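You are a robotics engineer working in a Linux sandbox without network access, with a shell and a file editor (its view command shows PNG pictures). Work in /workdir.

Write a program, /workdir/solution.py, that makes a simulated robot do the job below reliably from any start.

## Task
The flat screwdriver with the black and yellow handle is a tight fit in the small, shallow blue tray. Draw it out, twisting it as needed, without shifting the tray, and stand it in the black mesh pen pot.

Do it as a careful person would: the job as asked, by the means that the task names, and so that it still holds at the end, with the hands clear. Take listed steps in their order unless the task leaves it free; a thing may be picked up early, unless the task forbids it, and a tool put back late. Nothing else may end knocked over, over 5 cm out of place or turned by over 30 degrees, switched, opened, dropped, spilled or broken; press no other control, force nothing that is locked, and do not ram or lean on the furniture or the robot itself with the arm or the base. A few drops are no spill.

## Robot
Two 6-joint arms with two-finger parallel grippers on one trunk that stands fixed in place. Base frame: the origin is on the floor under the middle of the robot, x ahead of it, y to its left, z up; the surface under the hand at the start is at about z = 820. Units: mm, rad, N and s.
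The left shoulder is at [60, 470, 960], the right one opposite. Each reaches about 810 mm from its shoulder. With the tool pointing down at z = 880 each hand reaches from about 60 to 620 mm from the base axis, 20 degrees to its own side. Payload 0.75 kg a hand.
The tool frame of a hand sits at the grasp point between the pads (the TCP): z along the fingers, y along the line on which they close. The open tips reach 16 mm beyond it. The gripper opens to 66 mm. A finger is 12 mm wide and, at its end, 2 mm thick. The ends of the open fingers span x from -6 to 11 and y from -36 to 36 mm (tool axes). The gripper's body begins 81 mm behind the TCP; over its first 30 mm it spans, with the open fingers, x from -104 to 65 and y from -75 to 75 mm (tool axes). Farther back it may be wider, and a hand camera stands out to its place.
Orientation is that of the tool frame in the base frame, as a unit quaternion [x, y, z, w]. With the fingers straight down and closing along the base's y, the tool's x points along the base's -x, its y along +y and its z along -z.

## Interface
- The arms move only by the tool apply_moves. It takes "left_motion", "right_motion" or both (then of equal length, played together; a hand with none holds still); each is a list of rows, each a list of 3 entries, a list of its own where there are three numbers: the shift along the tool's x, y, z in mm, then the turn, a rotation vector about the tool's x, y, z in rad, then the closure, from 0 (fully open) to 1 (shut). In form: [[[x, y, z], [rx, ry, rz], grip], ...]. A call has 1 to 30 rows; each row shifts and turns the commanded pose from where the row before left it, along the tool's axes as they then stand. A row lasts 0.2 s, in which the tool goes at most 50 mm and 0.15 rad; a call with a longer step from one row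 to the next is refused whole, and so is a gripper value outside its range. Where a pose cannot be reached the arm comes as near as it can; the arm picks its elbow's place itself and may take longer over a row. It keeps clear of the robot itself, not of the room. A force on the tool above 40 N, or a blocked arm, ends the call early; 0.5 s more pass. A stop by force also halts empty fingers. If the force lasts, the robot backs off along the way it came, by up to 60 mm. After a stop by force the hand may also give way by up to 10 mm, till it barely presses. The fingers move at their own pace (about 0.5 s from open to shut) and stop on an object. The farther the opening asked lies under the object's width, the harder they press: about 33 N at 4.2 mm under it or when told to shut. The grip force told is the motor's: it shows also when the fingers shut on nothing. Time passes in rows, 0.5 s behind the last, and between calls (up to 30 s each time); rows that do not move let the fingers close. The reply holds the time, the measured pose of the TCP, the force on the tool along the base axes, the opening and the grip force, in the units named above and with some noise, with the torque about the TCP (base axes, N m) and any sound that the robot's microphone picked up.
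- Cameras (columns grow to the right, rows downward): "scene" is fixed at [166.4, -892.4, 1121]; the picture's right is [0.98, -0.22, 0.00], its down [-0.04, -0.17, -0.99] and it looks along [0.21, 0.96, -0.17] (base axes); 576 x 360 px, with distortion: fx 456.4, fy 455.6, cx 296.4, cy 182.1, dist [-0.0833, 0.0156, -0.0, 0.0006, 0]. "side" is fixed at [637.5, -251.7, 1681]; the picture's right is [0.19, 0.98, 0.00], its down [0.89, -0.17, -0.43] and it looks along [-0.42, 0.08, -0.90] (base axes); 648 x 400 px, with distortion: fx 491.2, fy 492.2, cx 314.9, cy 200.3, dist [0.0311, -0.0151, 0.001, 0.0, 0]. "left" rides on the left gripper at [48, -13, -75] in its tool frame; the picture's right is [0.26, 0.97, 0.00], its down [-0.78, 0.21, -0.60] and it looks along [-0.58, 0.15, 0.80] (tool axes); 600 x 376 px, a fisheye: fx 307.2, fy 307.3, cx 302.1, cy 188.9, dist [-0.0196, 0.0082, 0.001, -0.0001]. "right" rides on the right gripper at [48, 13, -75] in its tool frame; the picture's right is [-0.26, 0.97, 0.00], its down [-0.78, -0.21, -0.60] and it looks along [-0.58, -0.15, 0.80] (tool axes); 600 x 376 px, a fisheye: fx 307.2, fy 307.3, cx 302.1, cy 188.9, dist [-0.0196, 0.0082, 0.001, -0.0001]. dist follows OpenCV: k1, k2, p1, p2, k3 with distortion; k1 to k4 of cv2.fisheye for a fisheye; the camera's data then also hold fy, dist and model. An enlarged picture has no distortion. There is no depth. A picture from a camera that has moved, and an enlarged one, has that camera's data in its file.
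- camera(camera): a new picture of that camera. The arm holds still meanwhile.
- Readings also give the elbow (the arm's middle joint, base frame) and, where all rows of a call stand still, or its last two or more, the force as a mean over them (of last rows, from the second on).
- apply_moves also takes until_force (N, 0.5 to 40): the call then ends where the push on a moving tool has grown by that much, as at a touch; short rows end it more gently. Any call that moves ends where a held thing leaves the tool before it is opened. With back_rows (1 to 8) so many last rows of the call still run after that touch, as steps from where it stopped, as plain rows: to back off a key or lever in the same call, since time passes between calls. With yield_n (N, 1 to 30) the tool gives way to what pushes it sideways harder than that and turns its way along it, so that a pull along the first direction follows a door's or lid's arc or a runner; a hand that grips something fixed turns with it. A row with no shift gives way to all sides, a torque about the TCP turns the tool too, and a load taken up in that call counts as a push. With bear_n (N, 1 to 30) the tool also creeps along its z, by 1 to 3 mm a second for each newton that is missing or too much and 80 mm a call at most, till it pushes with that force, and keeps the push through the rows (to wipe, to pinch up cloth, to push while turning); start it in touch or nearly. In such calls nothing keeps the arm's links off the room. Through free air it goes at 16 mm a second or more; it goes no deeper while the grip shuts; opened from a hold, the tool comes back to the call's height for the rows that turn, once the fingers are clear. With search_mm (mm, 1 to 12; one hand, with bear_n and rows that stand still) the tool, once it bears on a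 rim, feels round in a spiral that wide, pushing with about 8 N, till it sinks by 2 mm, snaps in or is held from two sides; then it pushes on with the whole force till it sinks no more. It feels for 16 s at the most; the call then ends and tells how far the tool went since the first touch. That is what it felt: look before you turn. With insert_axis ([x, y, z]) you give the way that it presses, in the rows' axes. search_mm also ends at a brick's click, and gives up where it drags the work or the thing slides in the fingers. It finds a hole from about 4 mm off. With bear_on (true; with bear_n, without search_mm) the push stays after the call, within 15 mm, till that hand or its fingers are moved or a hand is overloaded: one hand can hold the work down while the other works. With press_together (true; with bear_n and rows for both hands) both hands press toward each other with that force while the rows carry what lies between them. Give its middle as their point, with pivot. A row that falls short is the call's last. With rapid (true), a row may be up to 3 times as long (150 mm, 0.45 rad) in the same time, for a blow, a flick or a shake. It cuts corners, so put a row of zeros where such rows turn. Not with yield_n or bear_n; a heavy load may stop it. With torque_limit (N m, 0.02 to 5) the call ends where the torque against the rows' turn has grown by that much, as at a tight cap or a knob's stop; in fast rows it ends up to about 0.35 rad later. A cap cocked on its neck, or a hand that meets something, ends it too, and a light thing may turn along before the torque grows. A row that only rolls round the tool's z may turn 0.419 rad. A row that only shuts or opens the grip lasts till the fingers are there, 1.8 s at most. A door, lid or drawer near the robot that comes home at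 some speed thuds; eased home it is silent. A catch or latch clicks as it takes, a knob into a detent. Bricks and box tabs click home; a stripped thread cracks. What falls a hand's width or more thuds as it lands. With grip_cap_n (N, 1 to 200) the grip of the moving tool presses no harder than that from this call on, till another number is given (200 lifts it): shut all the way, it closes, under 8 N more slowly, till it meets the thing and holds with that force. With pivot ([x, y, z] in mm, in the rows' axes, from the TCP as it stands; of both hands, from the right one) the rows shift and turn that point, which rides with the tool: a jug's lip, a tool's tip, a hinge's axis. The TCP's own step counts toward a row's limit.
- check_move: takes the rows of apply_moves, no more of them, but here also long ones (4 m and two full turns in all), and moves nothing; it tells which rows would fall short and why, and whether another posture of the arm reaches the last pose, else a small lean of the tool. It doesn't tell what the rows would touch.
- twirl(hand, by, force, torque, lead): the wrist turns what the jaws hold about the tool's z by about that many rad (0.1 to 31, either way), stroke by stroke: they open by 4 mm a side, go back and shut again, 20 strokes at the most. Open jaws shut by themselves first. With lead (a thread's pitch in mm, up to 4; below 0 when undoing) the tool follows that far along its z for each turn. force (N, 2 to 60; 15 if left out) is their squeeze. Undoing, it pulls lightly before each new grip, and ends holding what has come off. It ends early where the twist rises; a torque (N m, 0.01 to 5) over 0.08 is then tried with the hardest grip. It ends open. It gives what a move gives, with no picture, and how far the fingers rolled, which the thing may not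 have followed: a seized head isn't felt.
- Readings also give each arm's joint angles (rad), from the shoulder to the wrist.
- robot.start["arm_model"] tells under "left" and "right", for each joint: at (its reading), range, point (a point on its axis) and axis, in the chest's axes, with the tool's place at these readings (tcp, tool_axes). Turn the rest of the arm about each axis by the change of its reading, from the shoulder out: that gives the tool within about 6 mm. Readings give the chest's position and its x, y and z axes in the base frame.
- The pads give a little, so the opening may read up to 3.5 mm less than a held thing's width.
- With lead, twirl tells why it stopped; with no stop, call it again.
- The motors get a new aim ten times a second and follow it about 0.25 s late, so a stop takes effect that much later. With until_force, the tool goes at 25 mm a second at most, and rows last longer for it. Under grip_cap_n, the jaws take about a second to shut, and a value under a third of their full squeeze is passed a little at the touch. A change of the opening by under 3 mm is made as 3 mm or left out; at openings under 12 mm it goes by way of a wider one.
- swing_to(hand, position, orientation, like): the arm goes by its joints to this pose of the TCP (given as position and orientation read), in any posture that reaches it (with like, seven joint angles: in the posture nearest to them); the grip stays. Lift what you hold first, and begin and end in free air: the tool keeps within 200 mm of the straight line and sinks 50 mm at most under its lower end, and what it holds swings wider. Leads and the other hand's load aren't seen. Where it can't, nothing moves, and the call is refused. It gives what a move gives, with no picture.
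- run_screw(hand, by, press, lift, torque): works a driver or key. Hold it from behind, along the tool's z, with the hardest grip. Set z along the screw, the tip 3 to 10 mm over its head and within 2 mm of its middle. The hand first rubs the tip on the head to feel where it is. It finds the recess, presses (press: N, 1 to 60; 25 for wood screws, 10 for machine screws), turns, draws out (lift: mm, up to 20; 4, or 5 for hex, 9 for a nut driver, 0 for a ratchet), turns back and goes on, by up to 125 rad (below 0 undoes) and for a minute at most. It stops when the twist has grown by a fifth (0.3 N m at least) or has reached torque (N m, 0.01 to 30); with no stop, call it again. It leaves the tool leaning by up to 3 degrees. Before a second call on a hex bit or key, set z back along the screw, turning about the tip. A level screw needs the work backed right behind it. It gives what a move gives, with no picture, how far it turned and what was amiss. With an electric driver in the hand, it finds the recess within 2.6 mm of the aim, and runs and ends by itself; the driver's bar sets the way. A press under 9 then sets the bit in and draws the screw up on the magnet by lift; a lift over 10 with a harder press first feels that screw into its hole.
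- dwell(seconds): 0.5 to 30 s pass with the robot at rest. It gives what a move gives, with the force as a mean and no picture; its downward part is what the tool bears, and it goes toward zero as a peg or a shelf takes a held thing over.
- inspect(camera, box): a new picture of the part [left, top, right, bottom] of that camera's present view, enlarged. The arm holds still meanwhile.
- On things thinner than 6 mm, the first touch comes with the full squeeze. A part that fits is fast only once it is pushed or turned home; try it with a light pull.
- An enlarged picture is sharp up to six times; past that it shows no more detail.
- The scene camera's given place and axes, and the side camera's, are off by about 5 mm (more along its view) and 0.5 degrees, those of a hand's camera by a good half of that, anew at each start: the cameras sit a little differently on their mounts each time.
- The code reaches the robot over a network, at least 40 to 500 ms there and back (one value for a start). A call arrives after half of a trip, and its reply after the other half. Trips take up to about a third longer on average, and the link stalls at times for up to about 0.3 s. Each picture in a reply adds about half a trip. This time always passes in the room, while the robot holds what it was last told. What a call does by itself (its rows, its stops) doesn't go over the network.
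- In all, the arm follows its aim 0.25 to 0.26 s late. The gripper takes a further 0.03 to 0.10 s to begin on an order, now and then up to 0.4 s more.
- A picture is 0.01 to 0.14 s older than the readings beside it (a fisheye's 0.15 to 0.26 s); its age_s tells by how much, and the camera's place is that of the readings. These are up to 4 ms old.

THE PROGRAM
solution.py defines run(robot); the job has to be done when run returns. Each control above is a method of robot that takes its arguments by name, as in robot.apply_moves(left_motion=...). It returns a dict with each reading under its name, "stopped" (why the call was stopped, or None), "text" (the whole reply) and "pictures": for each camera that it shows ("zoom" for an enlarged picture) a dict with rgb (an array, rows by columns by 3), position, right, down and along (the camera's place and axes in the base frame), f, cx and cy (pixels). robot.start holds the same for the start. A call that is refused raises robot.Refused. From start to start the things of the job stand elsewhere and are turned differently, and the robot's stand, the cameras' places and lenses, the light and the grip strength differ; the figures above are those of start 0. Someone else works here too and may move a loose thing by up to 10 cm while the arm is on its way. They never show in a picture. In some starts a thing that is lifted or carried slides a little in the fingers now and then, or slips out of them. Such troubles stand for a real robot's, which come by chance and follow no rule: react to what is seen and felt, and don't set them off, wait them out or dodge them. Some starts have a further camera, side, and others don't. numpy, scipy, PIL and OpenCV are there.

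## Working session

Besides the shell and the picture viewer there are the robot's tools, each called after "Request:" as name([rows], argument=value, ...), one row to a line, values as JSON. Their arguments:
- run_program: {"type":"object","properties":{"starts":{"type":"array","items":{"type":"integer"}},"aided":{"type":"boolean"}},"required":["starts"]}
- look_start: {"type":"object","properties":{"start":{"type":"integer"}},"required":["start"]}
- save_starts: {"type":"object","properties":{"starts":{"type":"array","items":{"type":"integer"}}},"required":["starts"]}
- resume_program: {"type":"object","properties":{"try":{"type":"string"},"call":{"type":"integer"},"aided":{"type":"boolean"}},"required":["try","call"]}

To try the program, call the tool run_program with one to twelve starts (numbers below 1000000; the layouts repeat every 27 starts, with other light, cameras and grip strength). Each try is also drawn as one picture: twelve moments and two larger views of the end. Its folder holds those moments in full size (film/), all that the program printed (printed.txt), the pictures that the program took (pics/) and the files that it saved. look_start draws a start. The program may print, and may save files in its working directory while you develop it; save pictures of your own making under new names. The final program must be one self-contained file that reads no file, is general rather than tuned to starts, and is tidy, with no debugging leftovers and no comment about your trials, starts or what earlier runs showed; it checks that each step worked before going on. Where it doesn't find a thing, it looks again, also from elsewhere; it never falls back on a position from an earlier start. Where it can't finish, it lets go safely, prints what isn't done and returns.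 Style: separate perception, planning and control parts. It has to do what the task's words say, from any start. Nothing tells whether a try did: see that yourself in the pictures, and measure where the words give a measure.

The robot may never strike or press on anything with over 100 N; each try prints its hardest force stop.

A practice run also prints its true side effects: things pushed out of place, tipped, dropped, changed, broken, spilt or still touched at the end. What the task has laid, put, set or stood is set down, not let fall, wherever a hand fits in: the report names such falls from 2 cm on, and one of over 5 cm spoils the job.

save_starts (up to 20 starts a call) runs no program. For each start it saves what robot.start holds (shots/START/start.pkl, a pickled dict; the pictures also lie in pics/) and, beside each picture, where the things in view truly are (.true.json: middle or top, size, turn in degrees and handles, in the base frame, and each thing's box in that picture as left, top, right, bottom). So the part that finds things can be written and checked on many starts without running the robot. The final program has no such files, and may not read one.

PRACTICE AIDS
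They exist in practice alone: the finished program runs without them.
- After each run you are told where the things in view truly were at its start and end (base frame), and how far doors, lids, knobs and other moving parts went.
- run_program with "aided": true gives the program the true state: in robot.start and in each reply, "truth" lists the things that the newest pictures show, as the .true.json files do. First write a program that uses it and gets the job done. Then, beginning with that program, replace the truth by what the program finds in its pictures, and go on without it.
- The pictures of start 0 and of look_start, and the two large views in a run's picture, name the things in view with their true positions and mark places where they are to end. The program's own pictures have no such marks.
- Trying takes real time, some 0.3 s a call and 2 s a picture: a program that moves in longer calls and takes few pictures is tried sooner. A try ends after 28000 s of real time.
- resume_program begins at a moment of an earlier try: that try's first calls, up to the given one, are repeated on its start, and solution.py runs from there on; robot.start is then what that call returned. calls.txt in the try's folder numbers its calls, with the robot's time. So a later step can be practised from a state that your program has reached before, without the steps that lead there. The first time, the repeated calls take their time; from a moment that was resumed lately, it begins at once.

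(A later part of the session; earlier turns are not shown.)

```bash
cd /workdir; cat src/g_control.py src/h_job.py dev/trace.py dev/build.sh
```

```text
# ---------------------------------------------------------------- control

SLACK = np.radians([0.45, 1.6, 0.9, 0.7, 0.6, 0.6])
NEGLIGIBLE = np.radians([0.07, 0.12, 0.12, 0.2, 0.2, 0.3])
MOST_LEAD = np.radians(4.5)
APPROACH_OPENING = 53.0
GOOD_FIT, GOOD_POT = 0.62, 0.42
MOST_STEPS = 16


class Setback(Exception):
    """A step that did not work out, after which the job is taken up anew."""


class Arm:
    """Moves one arm. Its joints lag behind their command by friction and weight, so the command is kept
    ahead by the lag last measured, and further by the slack of each joint that reverses."""

    def __init__(self, robot, side):
        self.robot, self.side = robot, side
        self.kinematics = Kinematics(side, robot.start["chest position"])
        self._read(robot.start)
        self._aim_here()
        self.closure = 0.0
        self.held = None
        self.finger_evidence = []
        self.study_fingers(View(robot.start["pictures"][side]))

    def _read(self, reply):
        self.pose = Pose(np.array(reply[f"{self.side}_position"], float),
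                         Rotation.from_quat(reply[f"{self.side}_orientation"]).as_matrix())
        self.joints = np.delete(reply[f"{self.side}_joint angles"], 2)
        self.opening = reply[f"{self.side}_opening"]

    def _aim_here(self):
        self.aim, self.aim_joints, self.sense = self.pose, self.joints, np.zeros(6)

    def _send(self, rows):
        for first in range(0, len(rows), 30):
            try:
                reply = self.robot.apply_moves(**{f"{self.side}_motion": rows[first:first + 30]})
            except self.robot.Refused as refusal:
                self._aim_here()
                raise Setback(f"the {self.side} arm's move was refused: {refusal}") from refusal
            self._read(reply)
            if reply["stopped"]:
                self._aim_here()
                raise Setback(f"the {self.side} arm was stopped: {reply['stopped']}")
        if length(self.pose.position - self.aim.position) > 70.0:
            self._aim_here()
            raise Setback(f"the {self.side} arm fell short of its aim")

    def _still_rows(self, count):
        return [[[0.0] * 3, [0.0] * 3, self.closure]] * count

    def follow(self, path):
        """Passes through the given postures."""
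        lead = np.clip(self.aim_joints - self.joints, -MOST_LEAD, MOST_LEAD)
        rows, turned_at = [], self.joints
        for joints in path:
            moving = np.abs(joints - turned_at) > NEGLIGIBLE
            sense = np.where(moving, np.sign(joints - turned_at), self.sense)
            lead = lead + (sense - self.sense) * SLACK / 2
            self.sense, turned_at = sense, np.where(moving, joints, turned_at)
            self.aim_joints = np.clip(joints + lead, JOINT_LOW, JOINT_HIGH)
            for pose in straight_path(self.aim, self.kinematics.pose(self.aim_joints), 40.0, 0.14):
                rows.append([self.aim.to_local(pose.position).tolist(),
                             rotvec_of(self.aim.axes.T @ pose.axes).tolist(), self.closure])
                self.aim = pose
        self._send(rows + self._still_rows(1))

    def travel(self, posture):
        """Goes to a posture through free air."""
        self.follow(transit_path(self.kinematics, self.joints, posture, self.held))

    def trace(self, poses):
        path = self.kinematics.track(poses, self.joints)
        if path is None:
            raise Setback(f"the {self.side} arm cannot reach where it has to")
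        self.follow(path)

    def glide(self, pose, step=20.0):
        """Goes straight to a pose, by step mm a row."""
        self.trace(straight_path(self.pose, pose, step))

    def settle(self, pose, tolerance, step=20.0):
        """Goes to a pose and works off what friction leaves, till it is within the tolerance (tool axes)."""
        for _ in range(5):
            self.glide(pose, step)
            if self.is_at(pose, tolerance):
                return

    def is_at(self, pose, tolerance):
        return (np.all(np.abs(pose.to_local(self.pose.position)) <= tolerance)
                and length(rotvec_of(pose.axes.T @ self.pose.axes)) < 0.03)

    def touch_down(self, pose):
        """Lowers the hand past a pose in short steps, till what it holds rests on something."""
        stalled = 0.0
        for _ in range(16):
            height = self.pose.position[2]
            self.glide(Pose(at_height(pose.position, height - 4.0), pose.axes))
            stalled = stalled + 4.0 if height - self.pose.position[2] < 1.3 else 0.0
            above = self.pose.position[2] - pose.position[2]
            if stalled >= (8.0 if above < 12.0 else 16.0):
                return above < 22.0
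            if above < -25.0:
                break
        return False

    def set_opening(self, opening):
        self.closure = 1.0 - opening / FULL_OPENING
        self._send(self._still_rows(4))

    def rise(self, z):
        """Goes up to the given height."""
        gap = z - self.pose.position[2]
        if gap > 5.0:
            self.trace([self.kinematics.raised(self.pose, rise) for rise in np.linspace(0.0, gap, int(gap / 15.0) + 2)[1:]])

    def retire(self, swing):
        """Draws the hand in where it is, then swings it round."""
        ready = self.kinematics.ready
        if np.abs(ready(self.joints[0]) - self.joints).max() > 0.1:
            self.travel(ready(self.joints[0]))
        if abs(swing - self.joints[0]) > 0.05:
            self.travel(ready(swing))

    def study_fingers(self, view):
        self.finger_evidence.append(finger_evidence(view, self.pose, self.opening))

    def look(self, study=False):
        """A picture of the hand camera, whose place is corrected by where it has shown the fingers."""
        self._read(self.robot.dwell(seconds=0.5))
        view = View(self.robot.camera(camera=self.side)["pictures"][self.side])
        if study:
            self.study_fingers(view)
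        view.pose = view.pose.shifted(self.pose.axes @ camera_offset(np.mean(self.finger_evidence, 0)))
        return view

    def grips_handle(self):
        return self.closure > 0.9 and 18.0 < self.opening < 40.0

    def look_at_load(self):
        """A picture, from which the screwdriver's place between the fingers is brought up to date."""
        view = self.look()
        if not self.grips_handle():
            raise Setback("the screwdriver is not between the fingers")
        fits = []
        for droop, slide in itertools.product((0.0, 0.3, -0.3), (0.0, 18.0, -18.0)):
            swivel = about_y(droop)
            guess = Driver(swivel @ self.held.at(slide), swivel @ self.held.axis)
            fits.append(fit_driver(view, guess.carried_by(self.pose), 15.0))
            if fits[-1][1] > GOOD_FIT + 0.1:
                break
        driver, fit = max(fits, key=lambda entry: entry[1])
        if fit < GOOD_FIT:
            raise Setback("the screwdriver does not lie in the hand as it should")
        self.held = driver.seen_from(self.pose)
        return view


class Job:
    """The steps of the job. Each checks its outcome and raises Setback where it is not as it should be."""

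    def __init__(self, robot):
        self.robot = robot
        self.arms = [Arm(robot, "right"), Arm(robot, "left")]
        self.fixed_cameras = [name for name in ("scene", "side") if name in robot.start["pictures"]]
        self.driver = self.pot = self.tray = self.table_edge = None
        self.shunned_facings = []
        self.stood = False

    @property
    def holder(self):
        return next((arm for arm in self.arms if arm.held), None)

    def other(self, arm):
        return self.arms[1 - self.arms.index(arm)]

    def next_step(self):
        """Does the step that is due. Tells whether the job is done."""
        arm = self.holder
        if arm is None and self.stood:
            self.stood = False
            return self.confirm()
        if arm is None:
            if self.driver is None:
                self.survey()
            self.pick()
            return False
        plan = plan_standing(arm.kinematics, arm.held, self.pot, self.shunned_facings)
        rival = plan_standing(self.other(arm).kinematics, nominal_hold(GRASP_ANGLES[0]), self.pot)
        if sees_tip(arm.held) and plan.comfort > max(min(rival.comfort, COMFORTABLE - 0.05), -0.1):
            self.stand(arm, plan)
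        else:
            self.lay_down(arm, self.other(arm) if rival.comfort > plan.comfort else arm)
        return False

    def fixed_views(self):
        return [View(self.robot.camera(camera=name)["pictures"][name]) for name in self.fixed_cameras]

    def hand_views(self, swing):
        """Pictures of the table from the hands that are free."""
        views = []
        for arm in self.arms:
            if not arm.held:
                arm.retire(swing)
                views.append(arm.look(study=len(arm.finger_evidence) < 2))
        return views

    def survey(self):
        """Finds the screwdriver, the pot and the tray, from further places as long as one is missing."""
        views, driver, pot = [], None, None
        for swing in LOOKOUTS:
            overhead = self.hand_views(swing)
            views = overhead + (views or self.fixed_views())
            if driver is None:
                found, fit = max(map(find_driver, overhead), key=lambda entry: entry[1])
                driver = found if fit > GOOD_FIT + 0.1 else self.follow_hint(views)
            pot = find_pot(views) if pot is None else pot
            if driver is not None and pot is not None:
                self.driver, self.pot = driver, pot
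                self.note_tray(views)
                self.table_edge = find_table_edge(views, self.tray)
                return
        raise Setback("the screwdriver was not found" if driver is None else "the pen pot was not found")

    def follow_hint(self, views):
        """Turns a hand camera to where any picture hints at the screwdriver, and finds it from there."""
        hint, fit = max(map(find_driver, views), key=lambda entry: entry[1])
        if fit < 0.3:
            return None
        for arm in sorted(self.arms, key=lambda arm: length(hint.middle - arm.kinematics.shoulder)):
            swing = arm.kinematics.inward * heading(hint.middle - arm.kinematics.shoulder)
            arm.retire(np.clip(swing, PARKED, max(LOOKOUTS)))
            driver, fit = find_driver(arm.look())
            if fit > GOOD_FIT:
                return driver
        return None

    def note_tray(self, views):
        tray = find_tray(views)
        if tray is not None or self.tray is None:
            self.tray = at_height(self.driver.middle, TABLE_Z) if tray is None else tray

    def pick(self):
        driver, self.driver = self.driver, None
        arm, plan = plan_pick(self.arms, driver, self.pot)
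        if arm is None:
            raise Setback("the screwdriver lies out of reach")
        self.other(arm).retire(PARKED)
        arm.set_opening(APPROACH_OPENING)
        arm.travel(plan.posture)
        hold = nominal_hold(plan.choice)
        self.approach(arm, hold, driver)
        arm.set_opening(0.0)
        arm.held = hold
        try:
            before = arm.look_at_load()
        except Setback:
            self.let_go(arm)
            raise
        self.draw_out(arm, before)

    def approach(self, arm, hold, driver):
        """Steps down to the handle, with a look at each step, till it lies midway between the open fingers."""
        stage, last = 0, len(APPROACH) - 1
        for look in range(16):
            view = arm.look(study=look == 0)
            seen, fit = fit_driver(view, driver, 15.0, 0.08)
            if fit < GOOD_FIT:
                seen, fit = find_driver(view)
                if fit < GOOD_FIT:
                    raise Setback("the screwdriver is not where it was")
                seen, _ = fit_driver(view, seen, 15.0, 0.08)
            moved = length(seen.middle - driver.middle) > 12.0 or seen.axis @ driver.axis < np.cos(0.15)
            driver = seen
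            poses = approach_poses(hold, driver)
            if moved and stage > 0:
                arm.rise(poses[0].position[2])
                stage = 0
            elif stage == last and arm.is_at(poses[last], np.array([4.0, 1.0, 3.0]) * (1.0 + look / 10.0)):
                return
            elif stage == last or arm.is_at(poses[stage], (30.0, 10.0, 6.0)[stage]):
                stage = min(stage + 1, last)
            arm.settle(poses[stage], [3.0, 0.7, 2.0] if stage == last else [4.0, 2.5, 4.0], (25.0, 20.0, 12.0, 8.0)[stage])
        raise Setback("the fingers could not be centred on the handle")

    def draw_out(self, arm, before):
        """Lifts the screwdriver slowly, and with a twist about its axis if the tray comes along."""
        grasp = arm.pose
        driver = arm.held.carried_by(grasp)
        for twist in (0.0, 0.2, -0.2):
            if twist:
                arm.glide(grasp, 4.0)
                arm.glide(Pose(grasp.position + 4.0 * UP, turn(twist * driver.axis) @ grasp.axes), 2.0)
            arm.settle(Pose(grasp.position + 30.0 * UP, arm.pose.axes), 8.0, 5.0)
            if not tray_came_along(before, arm.look_at_load()):
                arm.rise(grasp.position[2] + LIFT)
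                arm.look_at_load()
                return
        arm.glide(grasp, 4.0)
        self.let_go(arm)
        raise Setback("the screwdriver does not come free of the tray")

    def lay_down(self, arm, taker):
        """Lays the screwdriver on the table, where the taker can grasp it well."""
        views = self.hand_views(LOOKOUTS[0]) + self.fixed_views()
        self.other(arm).retire(PARKED)
        pot = find_pot(views)
        self.pot = self.pot if pot is None else pot
        self.note_tray(views)
        table = Table(self.table_edge, self.tray, self.pot, clutter_map(views))
        plan = plan_rest(arm.kinematics, arm.held, taker.kinematics, table)
        if plan is None:
            raise Setback("there is no free place to lay the screwdriver down")
        arm.travel(plan.posture)
        for rise in (60.0, 20.0):
            with suppress(Setback):
                arm.look_at_load()
            arm.settle(arm.kinematics.raised(approach_poses(arm.held, plan.choice)[-1], rise), 6.0)
        if not arm.touch_down(approach_poses(arm.held, plan.choice)[-1]):
            raise Setback("the screwdriver did not come to rest on the table")
        self.let_go(arm)
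        self.driver, self.shunned_facings = plan.choice, []

    def let_go(self, arm):
        """Opens the fingers round the lying screwdriver and leaves it upward."""
        arm.held = None
        arm.set_opening(APPROACH_OPENING)
        arm.rise(TABLE_Z + 200.0)

    def stand(self, arm, plan):
        """Lowers the tip into the pot, with a look at each step, sets it on the floor and lets go."""
        facing = plan.choice
        self.other(arm).retire(PARKED)
        arm.travel(plan.posture)
        if not self.enter_pot(arm, facing):
            return
        if not arm.touch_down(standing_pose(arm.held, self.pot, facing, POT_FLOOR)):
            raise Setback("the tip did not reach the floor of the pot")
        arm.held, self.stood = None, True
        arm.set_opening(FULL_OPENING)
        arm.glide(withdrawn(arm.pose), 10.0)

    def enter_pot(self, arm, facing):
        """Tells whether the tip has got deep into the pot; if not, the pot has to be approached anew."""
        stage = 0
        for _ in range(14):
            inside = TIP_HEIGHTS[stage] < POT_HEIGHT
            view = arm.look_at_load()
            foot, evidence = fit_pot(view, at_height(self.pot, TABLE_Z), 20.0 if inside else 130.0)
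            if evidence > GOOD_POT:
                self.pot = at_height(foot, TABLE_Z)
            elif not inside:
                return self.seek_pot(arm, facing)
            if not inside and rate_standing(arm.kinematics, arm.held, self.pot, facing).comfort < -0.1:
                arm.rise(standing_pose(arm.held, self.pot, facing, TIP_HEIGHTS[0]).position[2])
                return False
            aim = standing_pose(arm.held, self.pot, facing, TIP_HEIGHTS[stage])
            miss = length(level(arm.pose.to_base(arm.held.tip) - aim.to_base(arm.held.tip)))
            if miss < (25.0, 7.0, 9.0, 6.0)[stage]:
                stage += 1
                if stage == len(TIP_HEIGHTS):
                    return True
            arm.settle(standing_pose(arm.held, self.pot, facing, TIP_HEIGHTS[stage]), 3.5, 12.0)
        raise Setback("the tip could not be centred in the pot")

    def seek_pot(self, arm, facing):
        """Looks for the pot with the other cameras, and from another side if they show it unmoved."""
        arm.rise(standing_pose(arm.held, self.pot, facing, TIP_HEIGHTS[0]).position[2])
        arm.retire(LOOKOUTS[1])
        views = self.fixed_views()
        for swing in LOOKOUTS:
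            views += self.hand_views(swing)
            pot = find_pot(views)
            if pot is not None:
                self.shunned_facings = self.shunned_facings + [facing] if length(pot - self.pot) < 25.0 else []
                self.pot = pot
                return False
        raise Setback("the pen pot was not found")

    def confirm(self):
        """Takes the hands away and looks whether the screwdriver stands in the pot by itself."""
        for arm in self.arms:
            arm.rise(TABLE_Z + 290.0)
        for swing in LOOKOUTS:
            for view in self.hand_views(swing) + self.fixed_views():
                if find_driver_in_pot(view, self.pot)[1] > 0.45:
                    return True
        raise Setback("the screwdriver was not seen standing in the pot")

    def recover(self):
        """Brings the hands up into free air after a setback, and notes if the screwdriver has been lost."""
        for arm in self.arms:
            with suppress(Setback):
                if arm.held:
                    arm.set_opening(0.0)
                    arm.held = arm.held if arm.grips_handle() else None
                hanging = arm.held and arm.held.carried_by(arm.pose).axis[2] < -0.5
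                arm.rise(TABLE_Z + (320.0 if hanging else 200.0))

    def give_up(self):
        """Lays down what is still held and takes the hands away."""
        with suppress(Setback):
            if self.holder:
                self.lay_down(self.holder, self.holder)
        for arm in self.arms:
            with suppress(Setback):
                if not arm.held:
                    arm.retire(PARKED)


def run(robot):
    job = Job(robot)
    trouble = "too many steps were needed"
    for _ in range(MOST_STEPS):
        try:
            if job.next_step():
                print("Done: the screwdriver stands in the pen pot.")
                return
        except Setback as setback:
            trouble = setback
            print(f"Trying again: {setback}.")
            job.recover()
    job.give_up()
    print(f"Not done: the screwdriver does not stand in the pen pot; {trouble}.")


# ---- development tracing
import pickle as _pk, time as _tm
np.set_printoptions(precision=1, suppress=True, linewidth=220)
_OUT = open("trace.txt", "w"); _LOG = []
def _p(*a): print(*a, file=_OUT, flush=True)
def _wrap(owner, name, show):
    space = owner if isinstance(owner, dict) else None
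    f = space[name] if space is not None else getattr(owner, name)
    def g(*a, **k):
        r = f(*a, **k); show(a, r); return r
    if space is not None: space[name] = g
    else: setattr(owner, name, g)
def _enter(name):
    f = getattr(Job, name)
    def g(*a, **k):
        _p("==", name, [x.side if isinstance(x, Arm) else (round(x.comfort, 2), x.choice) if isinstance(x, Plan) else "" for x in a[1:]])
        try: return f(*a, **k)
        except Setback as s: _p("!!", name, s); raise
    setattr(Job, name, g)
for _n in "survey follow_hint pick draw_out lay_down let_go stand seek_pot confirm recover give_up".split(): _enter(_n)
_D = lambda d: None if d is None else (d.middle, np.degrees([heading(d.axis), np.arcsin(d.axis[2])]))
_wrap(Arm, "glide", lambda a, r: _p("  glide", a[0].side[0], a[1].position, "err", a[0].pose.position - a[1].position, "tool", a[1].to_local(a[0].pose.position), "rot", np.degrees(rotvec_of(a[1].axes.T @ a[0].pose.axes)), "lag", a[0].pose.position - a[0].aim.position))
_wrap(Arm, "travel", lambda a, r: _p("  travel", a[0].side[0], a[0].pose.position, np.degrees(a[0].joints), "dq", np.degrees(a[0].joints - a[1])))
_wrap(Arm, "touch_down", lambda a, r: _p("  touch", r, a[0].pose.position - a[1].position))
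_wrap(Arm, "look_at_load", lambda a, r: _p("  held s %.1f" % -(a[0].held.butt @ a[0].held.axis), a[0].held.at(-a[0].held.butt @ a[0].held.axis), np.degrees(np.arcsin(a[0].held.axis[1:])), "open", a[0].opening))
_wrap(Arm, "look", lambda a, r: _LOG.append(dict(cam=a[0].side, rgb=r.rgb.astype(np.uint8), pose=tuple(r.pose), tool=tuple(a[0].pose), open=a[0].opening)) or _p("  look", len(_LOG) - 1, a[0].side[0], camera_offset(np.mean(a[0].finger_evidence, 0)), a[0].pose.to_local(r.pose.position) - camera_offset(np.mean(a[0].finger_evidence, 0))))
_G = globals()
_wrap(_G, "find_driver", lambda a, r: _p("  find_driver", _D(r[0]), round(r[1], 2)))
_wrap(_G, "find_driver_in_pot", lambda a, r: _p("  in_pot", _D(r[0]), round(r[1], 2)))
_wrap(_G, "fit_driver", lambda a, r: a[2:3] == (15.0,) and _p("  fit", _D(r[0]), round(r[1], 2)))
_wrap(_G, "fit_pot", lambda a, r: _p("  fit_pot", r[0], round(r[1], 2)))
_wrap(_G, "find_pot", lambda a, r: _p("  find_pot", r))
_wrap(_G, "find_tray", lambda a, r: _p("  find_tray", r))
_wrap(_G, "tray_came_along", lambda a, r: _p("  along", r, round(float(((a[0].blue > .5) & (a[1].blue > .5)).sum() / max(1, ((a[0].blue > .5) | (a[1].blue > .5)).sum())), 2)))
#!/bin/sh
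cd /workdir; cat src/[a-h]_*.py > solution.py
[ "$1" = final ] || cat dev/trace.py >> solution.py
python3 -c "import solution" && rm -rf trace.txt __pycache__; wc -l solution.py
```

```bash
cd /workdir; ls runs/010_start0 runs/010_start0/film; cat runs/010_start12/trace.txt | cut -c1-200
```

```text
runs/010_start0:
calls.txt
film
film.png
pics
printed.txt
solution.py
trace.txt

runs/010_start0/film:
00_0s.png
01_12s.png
02_21s.png
03_33s.png
04_44s.png
05_56s.png
06_67s.png
07_78s.png
08_89s.png
09_101s.png
10_114s.png
11_117s.png
== survey []
  travel r [ 200.4 -290.  1161.5] [ 52.1 -21.7  92.1   0.  109.2   0. ] dq [-0.  -0.4  0.   0.   0.  -0. ]
  travel r [ 233.2 -318.8 1156.9] [ 41.2 -21.1  92.5   0.  109.2  -0.4] dq [-0.1  0.2  0.4 -0.   0.  -0.4]
  look 0 r [ 3.  -3.  -3.2] [ 48.1  13.6 -74.6]
  travel l [ 200.8  292.6 1160.3] [ 51.4 -22.2  92.8   0.2 108.9   0.1] dq [ 0.1 -0.9  0.7  0.2 -0.3  0.1]
  travel l [ 235.5  318.4 1159.6] [ 40.8 -20.6  91.6   0.1 109.6  -0.7] dq [-0.5  0.6 -0.5  0.1  0.4 -0.7]
  look 1 l [-2.   4.   0.7] [ 48.1 -13.  -75. ]
  find_driver (array([ 394.8, -235.5,  880.7]), array([34.3, -3.1])) 0.86
  find_driver None 0.0
  find_pot [503.6 196.9 820. ]
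  find_tray [ 452. -208.  820.]
== pick []
  travel l [ 288.9  449.3 1160.8] [  4.6 -21.5  92.1   0.7 109.   -0.1] dq [-1.1 -0.2  0.   0.7 -0.2 -0.1]
  travel r [ 341.9 -270.8 1017.1] [ 35.6 -13.  114.3  -0.6  61.1   1.9] dq [ 0.3  0.2 -0.4 -0.2 -0.4  0.7]
  look 2 r [ 3.  -3.  -3.1] [ 48.   13.8 -74.4]
  fit (array([ 392.6, -242.5,  886.1]), array([33.2, -4.4])) 0.88
  glide r [ 336.7 -279.  1019.9] err [ 0.6 -0.9  1.5] tool [-0.4 -1.1 -1.5] rot [-0.   0.   0.1] lag [-0.9  0.3 -7. ]
  look 3 r [ 3.  -3.  -3.1] [ 48.3  13.4 -74.4]
  fit (array([ 393.4, -242.4,  885.8]), array([33.5, -4.1])) 0.89
  glide r [ 364.5 -261.6  954.6] err [ 0.2 -1.3  0.1] tool [ 0.5 -1.2 -0.2] rot [-0.  -0.1 -0.3] lag [0.7 0.4 7.9]
  look 4 r [ 3.  -3.  -3.1] [ 48.4  13.4 -74.6]
  fit (array([ 393.1, -245.7,  884.8]), array([32.8, -4.1])) 0.88
  glide r [ 385.7 -250.4  918.5] err [ 0.6 -0.4 -2.1] tool [ 0.3 -0.6  2.1] rot [ 0.  -0.   0.1] lag [-2.7 -2.4  1. ]
  look 5 r [ 3.  -3.  -3.1] [ 47.9  13.8 -74.3]
  fit (array([ 394. , -246. ,  883.5]), array([32.5, -3.7])) 0.86
  glide r [ 396.8 -244.3  887.3] err [-3.9 -1.3 -3.5] tool [4.8 1.  2.2] rot [-0.1  1.1  0.2] lag [-1.3 -0.2  2.7]
  glide r [ 396.8 -244.3  887.3] err [3.8 2.7 3.6] tool [-5.5  0.2 -2.2] rot [-0.1 -1.   0. ] lag [ -4.3  -1.7 -10.4]
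  glide r [ 396.8 -244.3  887.3] err [-0.8 -0.7 -1. ] tool [ 1.3 -0.2  0.6] rot [-0.1 -0.   0.1] lag [ 1.1  1.7 -6. ]
  look 6 r [ 3.  -3.  -3.1] [ 47.9  13.2 -74.6]
  fit (array([ 394.7, -247.2,  882.7]), array([32.8, -3. ])) 0.82
  look 7 r [ 3.  -3.  -3.1] [ 48.2  13.3 -74.5]
  fit (array([ 393.6, -247. ,  882.9]), array([32.5, -3. ])) 0.83
  held s 51.7 [1.1 0.3 3.2] [-0. 19.] open 31.3
== draw_out ['right', '']
  glide r [ 395.4 -246.3  916.2] err [-0.4 -0.2 -0.4] tool [0.5 0.  0.3] rot [0.2 0.  0.5] lag [ -3.9  -1.7 -11.1]
  look 8 r [ 3.  -3.  -3.1] [ 47.9  13.5 -74.7]
  fit (array([ 393.7, -246.7,  912.9]), array([32. , -2.9])) 0.84
  held s 51.5 [1.2 0.3 3.4] [-0.2 19.1] open 31.3
  along False 0.65
  look 9 r [ 3.  -3.  -3.1] [ 48.1  13.5 -74.4]
  fit (array([ 392.4, -246.8, 1033.2]), array([32. , -2.9])) 0.84
  held s 51.6 [1.2 0.2 3.5] [-0.4 19.1] open 31.3
== lay_down ['right', 'left']
  travel l [ 230.5  319.  1158.3] [ 42.5 -21.4  92.6  -1.1 109.5   0.5] dq [ 1.3 -0.2  0.5 -1.1  0.3  0.5]
  look 10 l [-2.   4.   0.7] [ 48.1 -12.7 -74.7]
  travel l [ 295.1  447.4 1160.2] [  4.4 -20.5  91.4   1.3 108.5  -1.2] dq [-1.3  0.8 -0.7  1.3 -0.7 -1.2]
  find_pot [496.9 184.5 820. ]
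  find_tray [ 452. -200.  820.]
  travel r [330.8  18.5 987.1] [ 65.9  32.1  59.2 -14.1  75.3  44.4] dq [ 0.5 -0.1  0.7 -1.   0.1  0.6]
  look 11 r [ 3.  -3.  -3.1] [ 48.2  13.5 -74.7]
  fit (array([328.9,  19.2, 984.3]), array([22.9,  0.3])) 0.81
  held s 51.9 [1.2 0.4 3.3] [-0.2 19.3] open 31.3
  glide r [332.9  19.8 899.5] err [ 3.8  1.6 -1.6] tool [-3.3 -0.   2.8] rot [-0.1 -0.1  0.1] lag [0.2 1.8 5.5]
  look 12 r [ 3.  -3.  -3.1] [ 48.3  13.5 -74.7]
  fit (array([334.6,  21. , 893.9]), array([22.7,  0.2])) 0.82
  held s 52.0 [1.1 0.6 3.3] [-0.2 19.2] open 31.3
  glide r [333.1  19.7 859.5] err [-1.5  1.5  0.7] tool [ 0.5  2.  -1. ] rot [ 0.  -0.3  0.1] lag [3.1 1.7 5.6]
  glide r [333.1  19.7 856.2] err [ 2.1 -3.  -2.1] tool [ 0.  -3.6  2.2] rot [-0.   0.2 -0.3] lag [0.8 1.5 3. ]
  glide r [333.1  19.7 850.1] err [-1.9  1.9  1.1] tool [ 0.6  2.5 -1.4] rot [-0.1 -0.2  0.5] lag [ 0.9 -3.  -0.7]
  glide r [333.1  19.7 847.2] err [ 2.2 -1.5 -0.3] tool [-1.2 -2.2  0.7] rot [-0. -0. -0.] lag [0.9 2.4 4.5]
  glide r [333.1  19.7 842.9] err [-2.5  0.6  0.4] tool [ 1.8  1.5 -1.1] rot [-0.  -0.1 -0. ] lag [2.1 0.7 4.9]
  glide r [333.1  19.7 839.3] err [-1.6  0.2  3.2] tool [ 0.3  0.8 -3.5] rot [-0.2  0.   0.4] lag [-3.6  3.5  8.4]
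  glide r [333.1  19.7 838.5] err [-1.2  0.4  4. ] tool [-0.4  0.9 -4.1] rot [-0.2 -0.1  0.4] lag [-5.   4.6 12.3]
  touch True [-1.2  0.4  3. ]
== let_go ['right']
== pick []
  travel r [ 154.9 -264.3 1163.9] [ 65.5 -22.6  92.3  -0.3 108.8   0.6] dq [ 0.5 -1.3  0.2 -0.3 -0.4  0.6]
  travel r [ 289.7 -448.2 1159.6] [  4.3 -20.9  91.9   1.4 109.6  -1.3] dq [-1.4  0.4 -0.2  1.4  0.4 -1.3]
  travel l [255.8 -12.1 971.5] [ 76.   36.4  55.3 -21.5  91.4  98.7] dq [ 2.2  0.4 -0.7 -1.6  0.9  1.7]
  look 13 l [-2.   4.   0.8] [ 48.1 -12.9 -74.9]
  fit (array([330.9,  27.7, 839.2]), array([27.1, -7.4])) 0.88
  glide l [271.7  -2.6 972.7] err [ 1.5 -1.6 -5.5] tool [ 0.6 -2.1  5.5] rot [-0.4  0.3  0. ] lag [ -2.6  -2.  -16.1]
  glide l [271.7  -2.6 972.7] err [ 0.4  0.6 -0.9] tool [-0.4  0.4  1.1] rot [ 0.  -0.6  0.4] lag [  0.5  -2.8 -13. ]
  look 14 l [-2.   4.   0.8] [ 48.  -12.6 -74.9]
  fit (array([329.8,  25.8, 843.2]), array([26.9, -9.1])) 0.89
  glide l [270.6  -4.2 976.7] err [0.4 0.9 1.2] tool [-1.   0.6 -1. ] rot [-0.   0.4 -0.4] lag [-1.4 -1.  -1.6]
  look 15 l [-2.   4.   0.8] [ 47.9 -12.7 -75.2]
  fit (array([329.4,  25.6, 843.8]), array([26.8, -9. ])) 0.88
  glide l [298.7  10.1 912.3] err [ 0.1 -0.   4.4] tool [-0.9 -0.1 -4.4] rot [ 0.3 -0.3 -0.1] lag [-2.2 -3.1  7.6]
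  glide l [298.7  10.1 912.3] err [-1.1 -0.1 -1.3] tool [1.3 0.4 1. ] rot [ 0.   0.4 -0.2] lag [-1.  -2.3  7.6]
  look 16 l [-2.   4.   0.8] [ 48.1 -12.9 -74.7]
  fit (array([334.2,  24.1, 841.3]), array([27.1, -8.7])) 0.89
  glide l [326.7  20.2 874.8] err [ 0.6 -0.2  0.3] tool [-0.5 -0.5 -0.2] rot [ 0.3 -0.3 -0. ] lag [-1.7 -3.5  6.9]
  look 17 l [-2.   4.   0.8] [ 48.  -12.5 -75. ]
  fit (array([337.8,  23.1, 840.3]), array([27.5, -8.2])) 0.88
  glide l [340.9  24.8 843.8] err [-0.1  0.4  0.5] tool [-0.2  0.4 -0.4] rot [-0.1 -0.1  0.1] lag [-1.7 -2.8  7.1]
  look 18 l [-2.   4.   0.8] [ 48.1 -13.2 -74.8]
  fit (array([340.7,  22.3, 839.2]), array([28. , -7.9])) 0.85
  glide l [343.8  24.  842.7] err [ 1.3 -1.6  2.1] tool [-0.8 -2.  -1.9] rot [ 0.4  0.2 -0.1] lag [-2.5  0.1  4.9]
  glide l [343.8  24.  842.7] err [-2.6 -0.3 -1.5] tool [2.7 1.  1. ] rot [-0.  -0.3 -0.2] lag [ 0.6 -1.9  7.2]
  glide l [343.8  24.  842.7] err [ 3.1 -2.2  2. ] tool [-2.1 -3.4 -1.6] rot [ 0.3 -0.2  0.2] lag [-2.1 -1.4  4.4]
  glide l [343.8  24.  842.7] err [-0.2  0.8 -2.1] tool [0.3 0.8 2.1] rot [-0.4 -0.  -0. ] lag [ 1.6  1.  -8.5]
  glide l [343.8  24.  842.7] err [-0.6  1.  -2.1] tool [0.5 1.2 2.1] rot [-0.1  0.1 -0.1] lag [  0.9   1.6 -10.1]
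  look 19 l [-2.   4.   0.8] [ 48.1 -12.9 -74.8]
  fit (array([340.9,  22.6, 839.3]), array([28.1, -7.7])) 0.84
  look 20 l [-2.   4.   0.8] [ 48.  -12.8 -75.1]
  fit (array([340.1,  22.9, 839.5]), array([28. , -7.6])) 0.84
  held s 52.3 [ 0.6 -0.9  1.8] [-0.2 19.5] open 31.3
== draw_out ['left', '']
  glide l [342.   24.9 871.1] err [-2.3  0.2 -5.3] tool [3.  1.2 4.8] rot [-0.6  0.1 -0. ] lag [ -1.4   4.1 -19.1]
  look 21 l [-2.   4.   0.8] [ 48.  -12.9 -74.7]
  fit (array([338. ,  22.8, 864.7]), array([28.2, -7.8])) 0.84
  held s 52.1 [ 0.7 -0.9  1.9] [-0.2 19.5] open 31.3
  along False 0.18
  look 22 l [-2.   4.   0.8] [ 47.8 -12.8 -75. ]
  fit (array([330. ,  33.8, 990.2]), array([28.4, -8.2])) 0.82
  held s 52.0 [ 0.7 -0.7  1.9] [-0.  19.4] open 31.3
== stand ['left', (np.float64(0.44), np.float64(0.02084411993644375))]
  travel l [ 505.6  188.4 1134.3] [ 47.4   5.7  92.2 -66.4  48.5 -99.9] dq [-0.3 -1.1  1.6 -0.4 -0.9  0.3]
  look 23 l [-2.   4.   0.8] [ 48.7 -12.8 -74.8]
  fit (array([ 507.7,  189.6, 1137.6]), array([-171.9,  -87. ])) 0.85
  held s 53.4 [ 0.7 -0.9  1.8] [ 0.2 19.9] open 31.3
  fit_pot [501.4 196.8 823.2] 0.8
  glide l [ 511.1  196.1 1100.4] err [-0.8  0.3  2.8] tool [ 2.2 -0.3 -1.8] rot [-0.4  0.2 -0.3] lag [-2.8  0.7  5.6]
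  look 24 l [-2.   4.   0.8] [ 48.5 -12.3 -74.7]
  fit (array([ 512.6,  197. , 1105.5]), array([-174.7,  -86.7])) 0.85
  held s 52.8 [ 0.7 -0.5  2. ] [ 0.  19.7] open 31.3
  fit_pot [504.7 197.6 824.2] 0.77
  glide l [ 528.   197.6 1047.9] err [-0.  -0.9 -0.7] tool [-0.7  0.9  0.3] rot [ 0.1 -0.2 -0.5] lag [-1.7 -1.1  6.4]
  look 25 l [-2.   4.   0.8] [ 48.5 -12.5 -74.9]
  fit (array([ 530.2,  197.6, 1049. ]), array([-174.8,  -81.8])) 0.85
  held s 53.1 [ 0.6 -0.5  1.7] [ 0.2 19.8] open 31.3
  fit_pot [509.7 197.5 822. ] 0.7
  glide l [ 544.4  197.7 1002.8] err [0.7 0.1 2. ] tool [ 2.1 -0.1 -0.5] rot [-0.1  0.2 -0.1] lag [-3.6  1.3  1.2]
  look 26 l [-2.   4.   0.8] [ 48.9 -12.5 -74.4]
  fit (array([ 548.2,  198.4, 1007.3]), array([-178.4,  -78. ])) 0.84
  held s 53.0 [ 0.8 -0.7  2.3] [ 0.1 19.7] open 31.3
  fit_pot [511.4 196.9 821. ] 0.79
  glide l [ 545.7  196.9 1000.9] err [ 1.2 -0.4  2. ] tool [ 2.3  0.4 -0. ] rot [ 0.1  0.5 -0.1] lag [-3.   0.6  1.8]
  glide l [545.7 196.9 998.9] err [-1.1  1.1 -2.8] tool [-2.9 -1.1  0.6] rot [ 0.2 -0.4  0.3] lag [-1.  -0.2  5.1]
  glide l [545.7 196.9 992.1] err [0.1 0.7 0.4] tool [ 0.4 -0.7 -0.1] rot [ 0.4  0.  -0.1] lag [-0.7  0.8  5.8]
  glide l [545.7 196.9 988.5] err [-0.2 -1.   0.8] tool [ 0.6  1.  -0.6] rot [ 0.1 -0.1 -0.3] lag [-0.4  0.4  6.3]
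  glide l [545.7 196.9 985.3] err [-0.6 -1.1  0. ] tool [-0.3  1.1 -0.5] rot [-0.1 -0.1  0.1] lag [-1.  -0.1  6.4]
  glide l [545.7 196.9 981.3] err [-0.8 -1.3 -0.1] tool [-0.5  1.3 -0.6] rot [-0.2 -0.1  0.2] lag [-1.4 -1.1  6.4]
  glide l [545.7 196.9 977.2] err [-0.2 -0.6  3.5] tool [ 2.9  0.6 -2. ] rot [-0.2  0.3 -0.2] lag [-1.1 -1.5 10.1]
  glide l [545.7 196.9 976.7] err [ 0.9 -0.7  3.7] tool [ 3.6  0.7 -1.2] rot [-0.3  0.6 -0.1] lag [-0.1 -2.3 13.4]
  touch True [ 0.9 -0.7 -1.6]
  glide l [ 452.4  194.7 1031.7] err [-1.8  0.1  0.1] tool [-0.9 -0.2 -1.6] rot [ 0.3 -0.3  0.2] lag [ 1.1 -1.2 -5.9]
== confirm []
  travel r [ 232.5 -320.3 1161.8] [ 41.9 -22.1  92.4  -1.  108.7   0.8] dq [ 0.6 -0.8  0.3 -1.  -0.5  0.8]
  look 27 r [ 3.  -3.  -3.1] [ 47.9  13.8 -74.6]
  travel l [ 201.2  290.3 1164.1] [ 52.  -21.9  91.8  -0.2 109.2   0.5] dq [ 0.3 -0.6 -0.3 -0.2  0.   0.5]
  travel l [ 234.4  318.8 1156.5] [ 40.7 -20.9  92.5   0.3 109.2  -0.5] dq [-0.6  0.4  0.4  0.3  0.  -0.5]
  look 28 l [-2.   4.   0.8] [ 48.4 -12.7 -75.1]
  in_pot None 0.0
  in_pot (array([554.6, 176.3, 945.4]), array([164.9, -57. ])) 0.73
```

View /workdir/runs/010_start0/film.png

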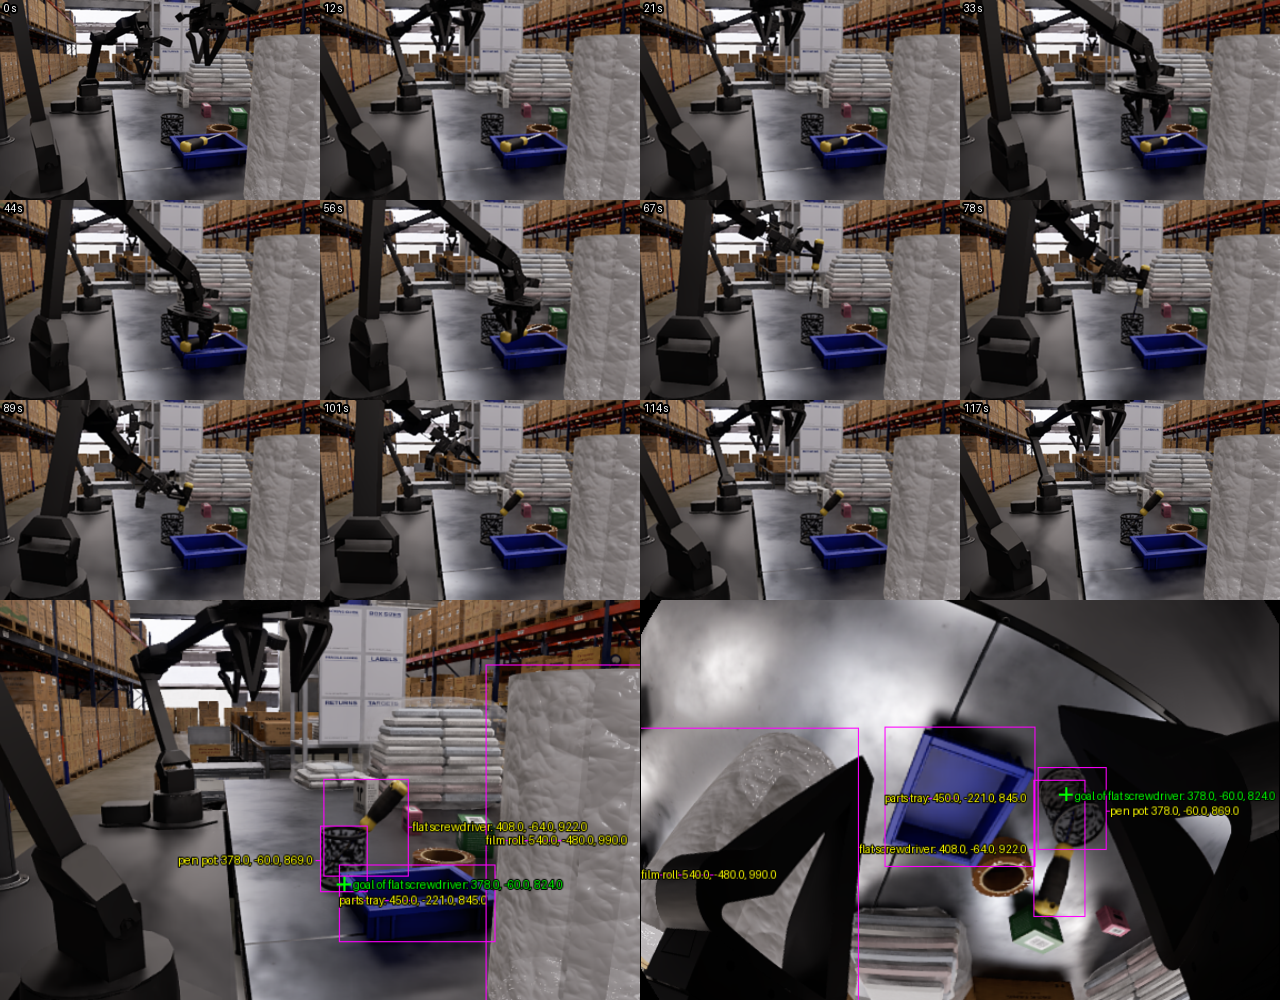

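Request:
run_program(starts=[2,4,7,17,1,14])

```text
start 2: the program ran to its end; ended at 257 s after 161 calls; force stops 0; side effects: none; picture: runs/011_start2/film.png
truly, at the start (base frame, mm): flat screwdriver middle [543.0, -117.0, 880.0], turned 35.0 degrees; desk pen pot top [562.0, 270.0, 824.0], turned -54.0 degrees; parts tray middle [550.0, -120.0, 845.0], turned 0.0 degrees; pen pot middle [562.0, 270.0, 869.0], turned -54.0 degrees; soap box middle [600.0, -760.0, 850.0], turned 5.0 degrees; tape roll middle [660.0, 20.0, 844.0], turned 0.0 degrees; tea box middle [630.0, -900.0, 855.0], turned -20.0 degrees; film roll middle [640.0, -380.0, 990.0], turned 0.0 degrees; soap box middle [750.0, 400.0, 850.0], turned 80.0 degrees
truly, at the end (base frame, mm): flat screwdriver middle [589.0, 275.0, 921.0], turned -161.0 degrees; desk pen pot top [559.0, 270.0, 824.0], turned -54.0 degrees; parts tray middle [550.0, -121.0, 845.0], turned 0.0 degrees; film roll middle [640.0, -380.0, 990.0], turned 0.0 degrees
Trying again: the left arm was stopped: stopped in row 7 (left hand): the held thing left the tool; the commanded pose is now the measured one.
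Done: the screwdriver stands in the pen pot.

start 4: the program ran to its end; ended at 104 s after 73 calls; force stops 0; side effects: none; picture: runs/011_start4/film.png
truly, at the start (base frame, mm): flat screwdriver middle [493.0, -217.0, 880.0], turned 35.0 degrees; desk pen pot top [362.0, 143.0, 824.0], turned 160.0 degrees; parts tray middle [500.0, -220.0, 845.0], turned 0.0 degrees; pen pot middle [362.0, 143.0, 869.0], turned 160.0 degrees; soap box middle [550.0, -860.0, 850.0], turned 5.0 degrees; tape roll middle [610.0, -80.0, 844.0], turned 0.0 degrees; film roll middle [590.0, -480.0, 990.0], turned 0.0 degrees; tea box middle [580.0, -1000.0, 855.0], turned -20.0 degrees
truly, at the end (base frame, mm): flat screwdriver middle [375.0, 168.0, 922.0], turned -125.0 degrees; desk pen pot top [361.0, 142.0, 824.0], turned 160.0 degrees; parts tray middle [500.0, -220.0, 845.0], turned 0.0 degrees; pen pot middle [361.0, 142.0, 869.0], turned 160.0 degrees; film roll middle [590.0, -480.0, 990.0], turned 0.0 degrees
Done: the screwdriver stands in the pen pot.

start 7: the program ran to its end; ended at 101 s after 68 calls; force stops 0; side effects: none; picture: runs/011_start7/film.png
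truly, at the start (base frame, mm): flat screwdriver middle [493.0, -167.0, 880.0], turned 35.0 degrees; desk pen pot top [428.0, 120.0, 824.0], turned 29.0 degrees; parts tray middle [500.0, -170.0, 845.0], turned 0.0 degrees; pen pot middle [428.0, 120.0, 869.0], turned 29.0 degrees; soap box middle [550.0, -810.0, 850.0], turned 5.0 degrees; tape roll middle [610.0, -30.0, 844.0], turned 0.0 degrees; tea box middle [580.0, -950.0, 855.0], turned -20.0 degrees; film roll middle [590.0, -430.0, 990.0], turned 0.0 degrees
truly, at the end (base frame, mm): flat screwdriver middle [449.0, 136.0, 922.0], turned -138.0 degrees; desk pen pot top [425.0, 118.0, 824.0], turned 29.0 degrees; parts tray middle [500.0, -169.0, 845.0], turned 0.0 degrees; film roll middle [590.0, -430.0, 990.0], turned 0.0 degrees; pen pot middle [425.0, 118.0, 869.0], turned 29.0 degrees
Done: the screwdriver stands in the pen pot.

start 17: the program ran to its end; ended at 221 s after 140 calls; force stops 0; side effects: none; picture: runs/011_start17/film.png
truly, at the start (base frame, mm): flat screwdriver middle [543.0, -167.0, 880.0], turned 35.0 degrees; desk pen pot top [542.0, 60.0, 824.0], turned -87.0 degrees; parts tray middle [550.0, -170.0, 845.0], turned 0.0 degrees; pen pot middle [542.0, 60.0, 869.0], turned -87.0 degrees; tape roll middle [660.0, -30.0, 844.0], turned 0.0 degrees; film roll middle [640.0, -430.0, 990.0], turned 0.0 degrees
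truly, at the end (base frame, mm): flat screwdriver middle [569.0, 48.0, 922.0], turned 154.0 degrees; desk pen pot top [540.0, 61.0, 824.0], turned -87.0 degrees; parts tray middle [550.0, -171.0, 845.0], turned 1.0 degrees
Done: the screwdriver stands in the pen pot.

start 1: the program ran to its end; ended at 312 s after 184 calls; force stops 0; side effects: none; picture: runs/011_start1/film.png
truly, at the start (base frame, mm): flat screwdriver middle [443.0, -217.0, 880.0], turned 35.0 degrees; desk pen pot top [341.0, 37.0, 824.0], turned 38.0 degrees; parts tray middle [450.0, -220.0, 845.0], turned 0.0 degrees; pen pot middle [341.0, 37.0, 869.0], turned 38.0 degrees; tape roll middle [560.0, -80.0, 844.0], turned 0.0 degrees; film roll middle [540.0, -480.0, 990.0], turned 0.0 degrees; tea box middle [720.0, 100.0, 855.0], turned 70.0 degrees; soap box middle [650.0, 300.0, 850.0], turned 80.0 degrees
truly, at the end (base frame, mm): flat screwdriver middle [323.0, -55.0, 835.0], turned 33.0 degrees; desk pen pot top [341.0, 37.0, 824.0], turned 38.0 degrees; parts tray middle [450.0, -220.0, 845.0], turned 0.0 degrees; film roll middle [540.0, -480.0, 990.0], turned 0.0 degrees; earbud box middle [600.0, 550.0, 875.0], turned 100.0 degrees
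Trying again: there is no free place to lay the screwdriver down.
Trying again: there is no free place to lay the screwdriver down.
Trying again: there is no free place to lay the screwdriver down.
Trying again: there is no free place to lay the screwdriver down.
Trying again: there is no free place to lay the screwdriver down.
Trying again: there is no free place to lay the screwdriver down.
Trying again: there is no free place to lay the screwdriver down.
Trying again: there is no free place to lay the screwdriver down.
Trying again: there is no free place to lay the screwdriver down.
Trying again: there is no free place to lay the screwdriver down.
Trying again: there is no free place to lay the screwdriver down.
Not done: the screwdriver does not stand in the pen pot; there is no free place to lay the screwdriver down.

start 14: the program ran to its end; ended at 167 s after 124 calls; force stops 0; side effects: none; picture: runs/011_start14/film.png
truly, at the start (base frame, mm): flat screwdriver middle [443.0, -167.0, 880.0], turned 35.0 degrees; desk pen pot top [526.0, 134.0, 824.0], turned 120.0 degrees; parts tray middle [450.0, -170.0, 845.0], turned 0.0 degrees; pen pot middle [526.0, 134.0, 869.0], turned 120.0 degrees; tape roll middle [560.0, -30.0, 844.0], turned 0.0 degrees; film roll middle [540.0, -430.0, 990.0], turned 0.0 degrees; soap box middle [650.0, 350.0, 850.0], turned 80.0 degrees; tea box middle [720.0, 150.0, 855.0], turned 70.0 degrees
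truly, at the end (base frame, mm): flat screwdriver middle [556.0, 132.0, 922.0], turned 169.0 degrees; desk pen pot top [525.0, 134.0, 824.0], turned 120.0 degrees; parts tray middle [450.0, -171.0, 845.0], turned 0.0 degrees; film roll middle [540.0, -430.0, 990.0], turned 0.0 degrees
Done: the screwdriver stands in the pen pot.
```

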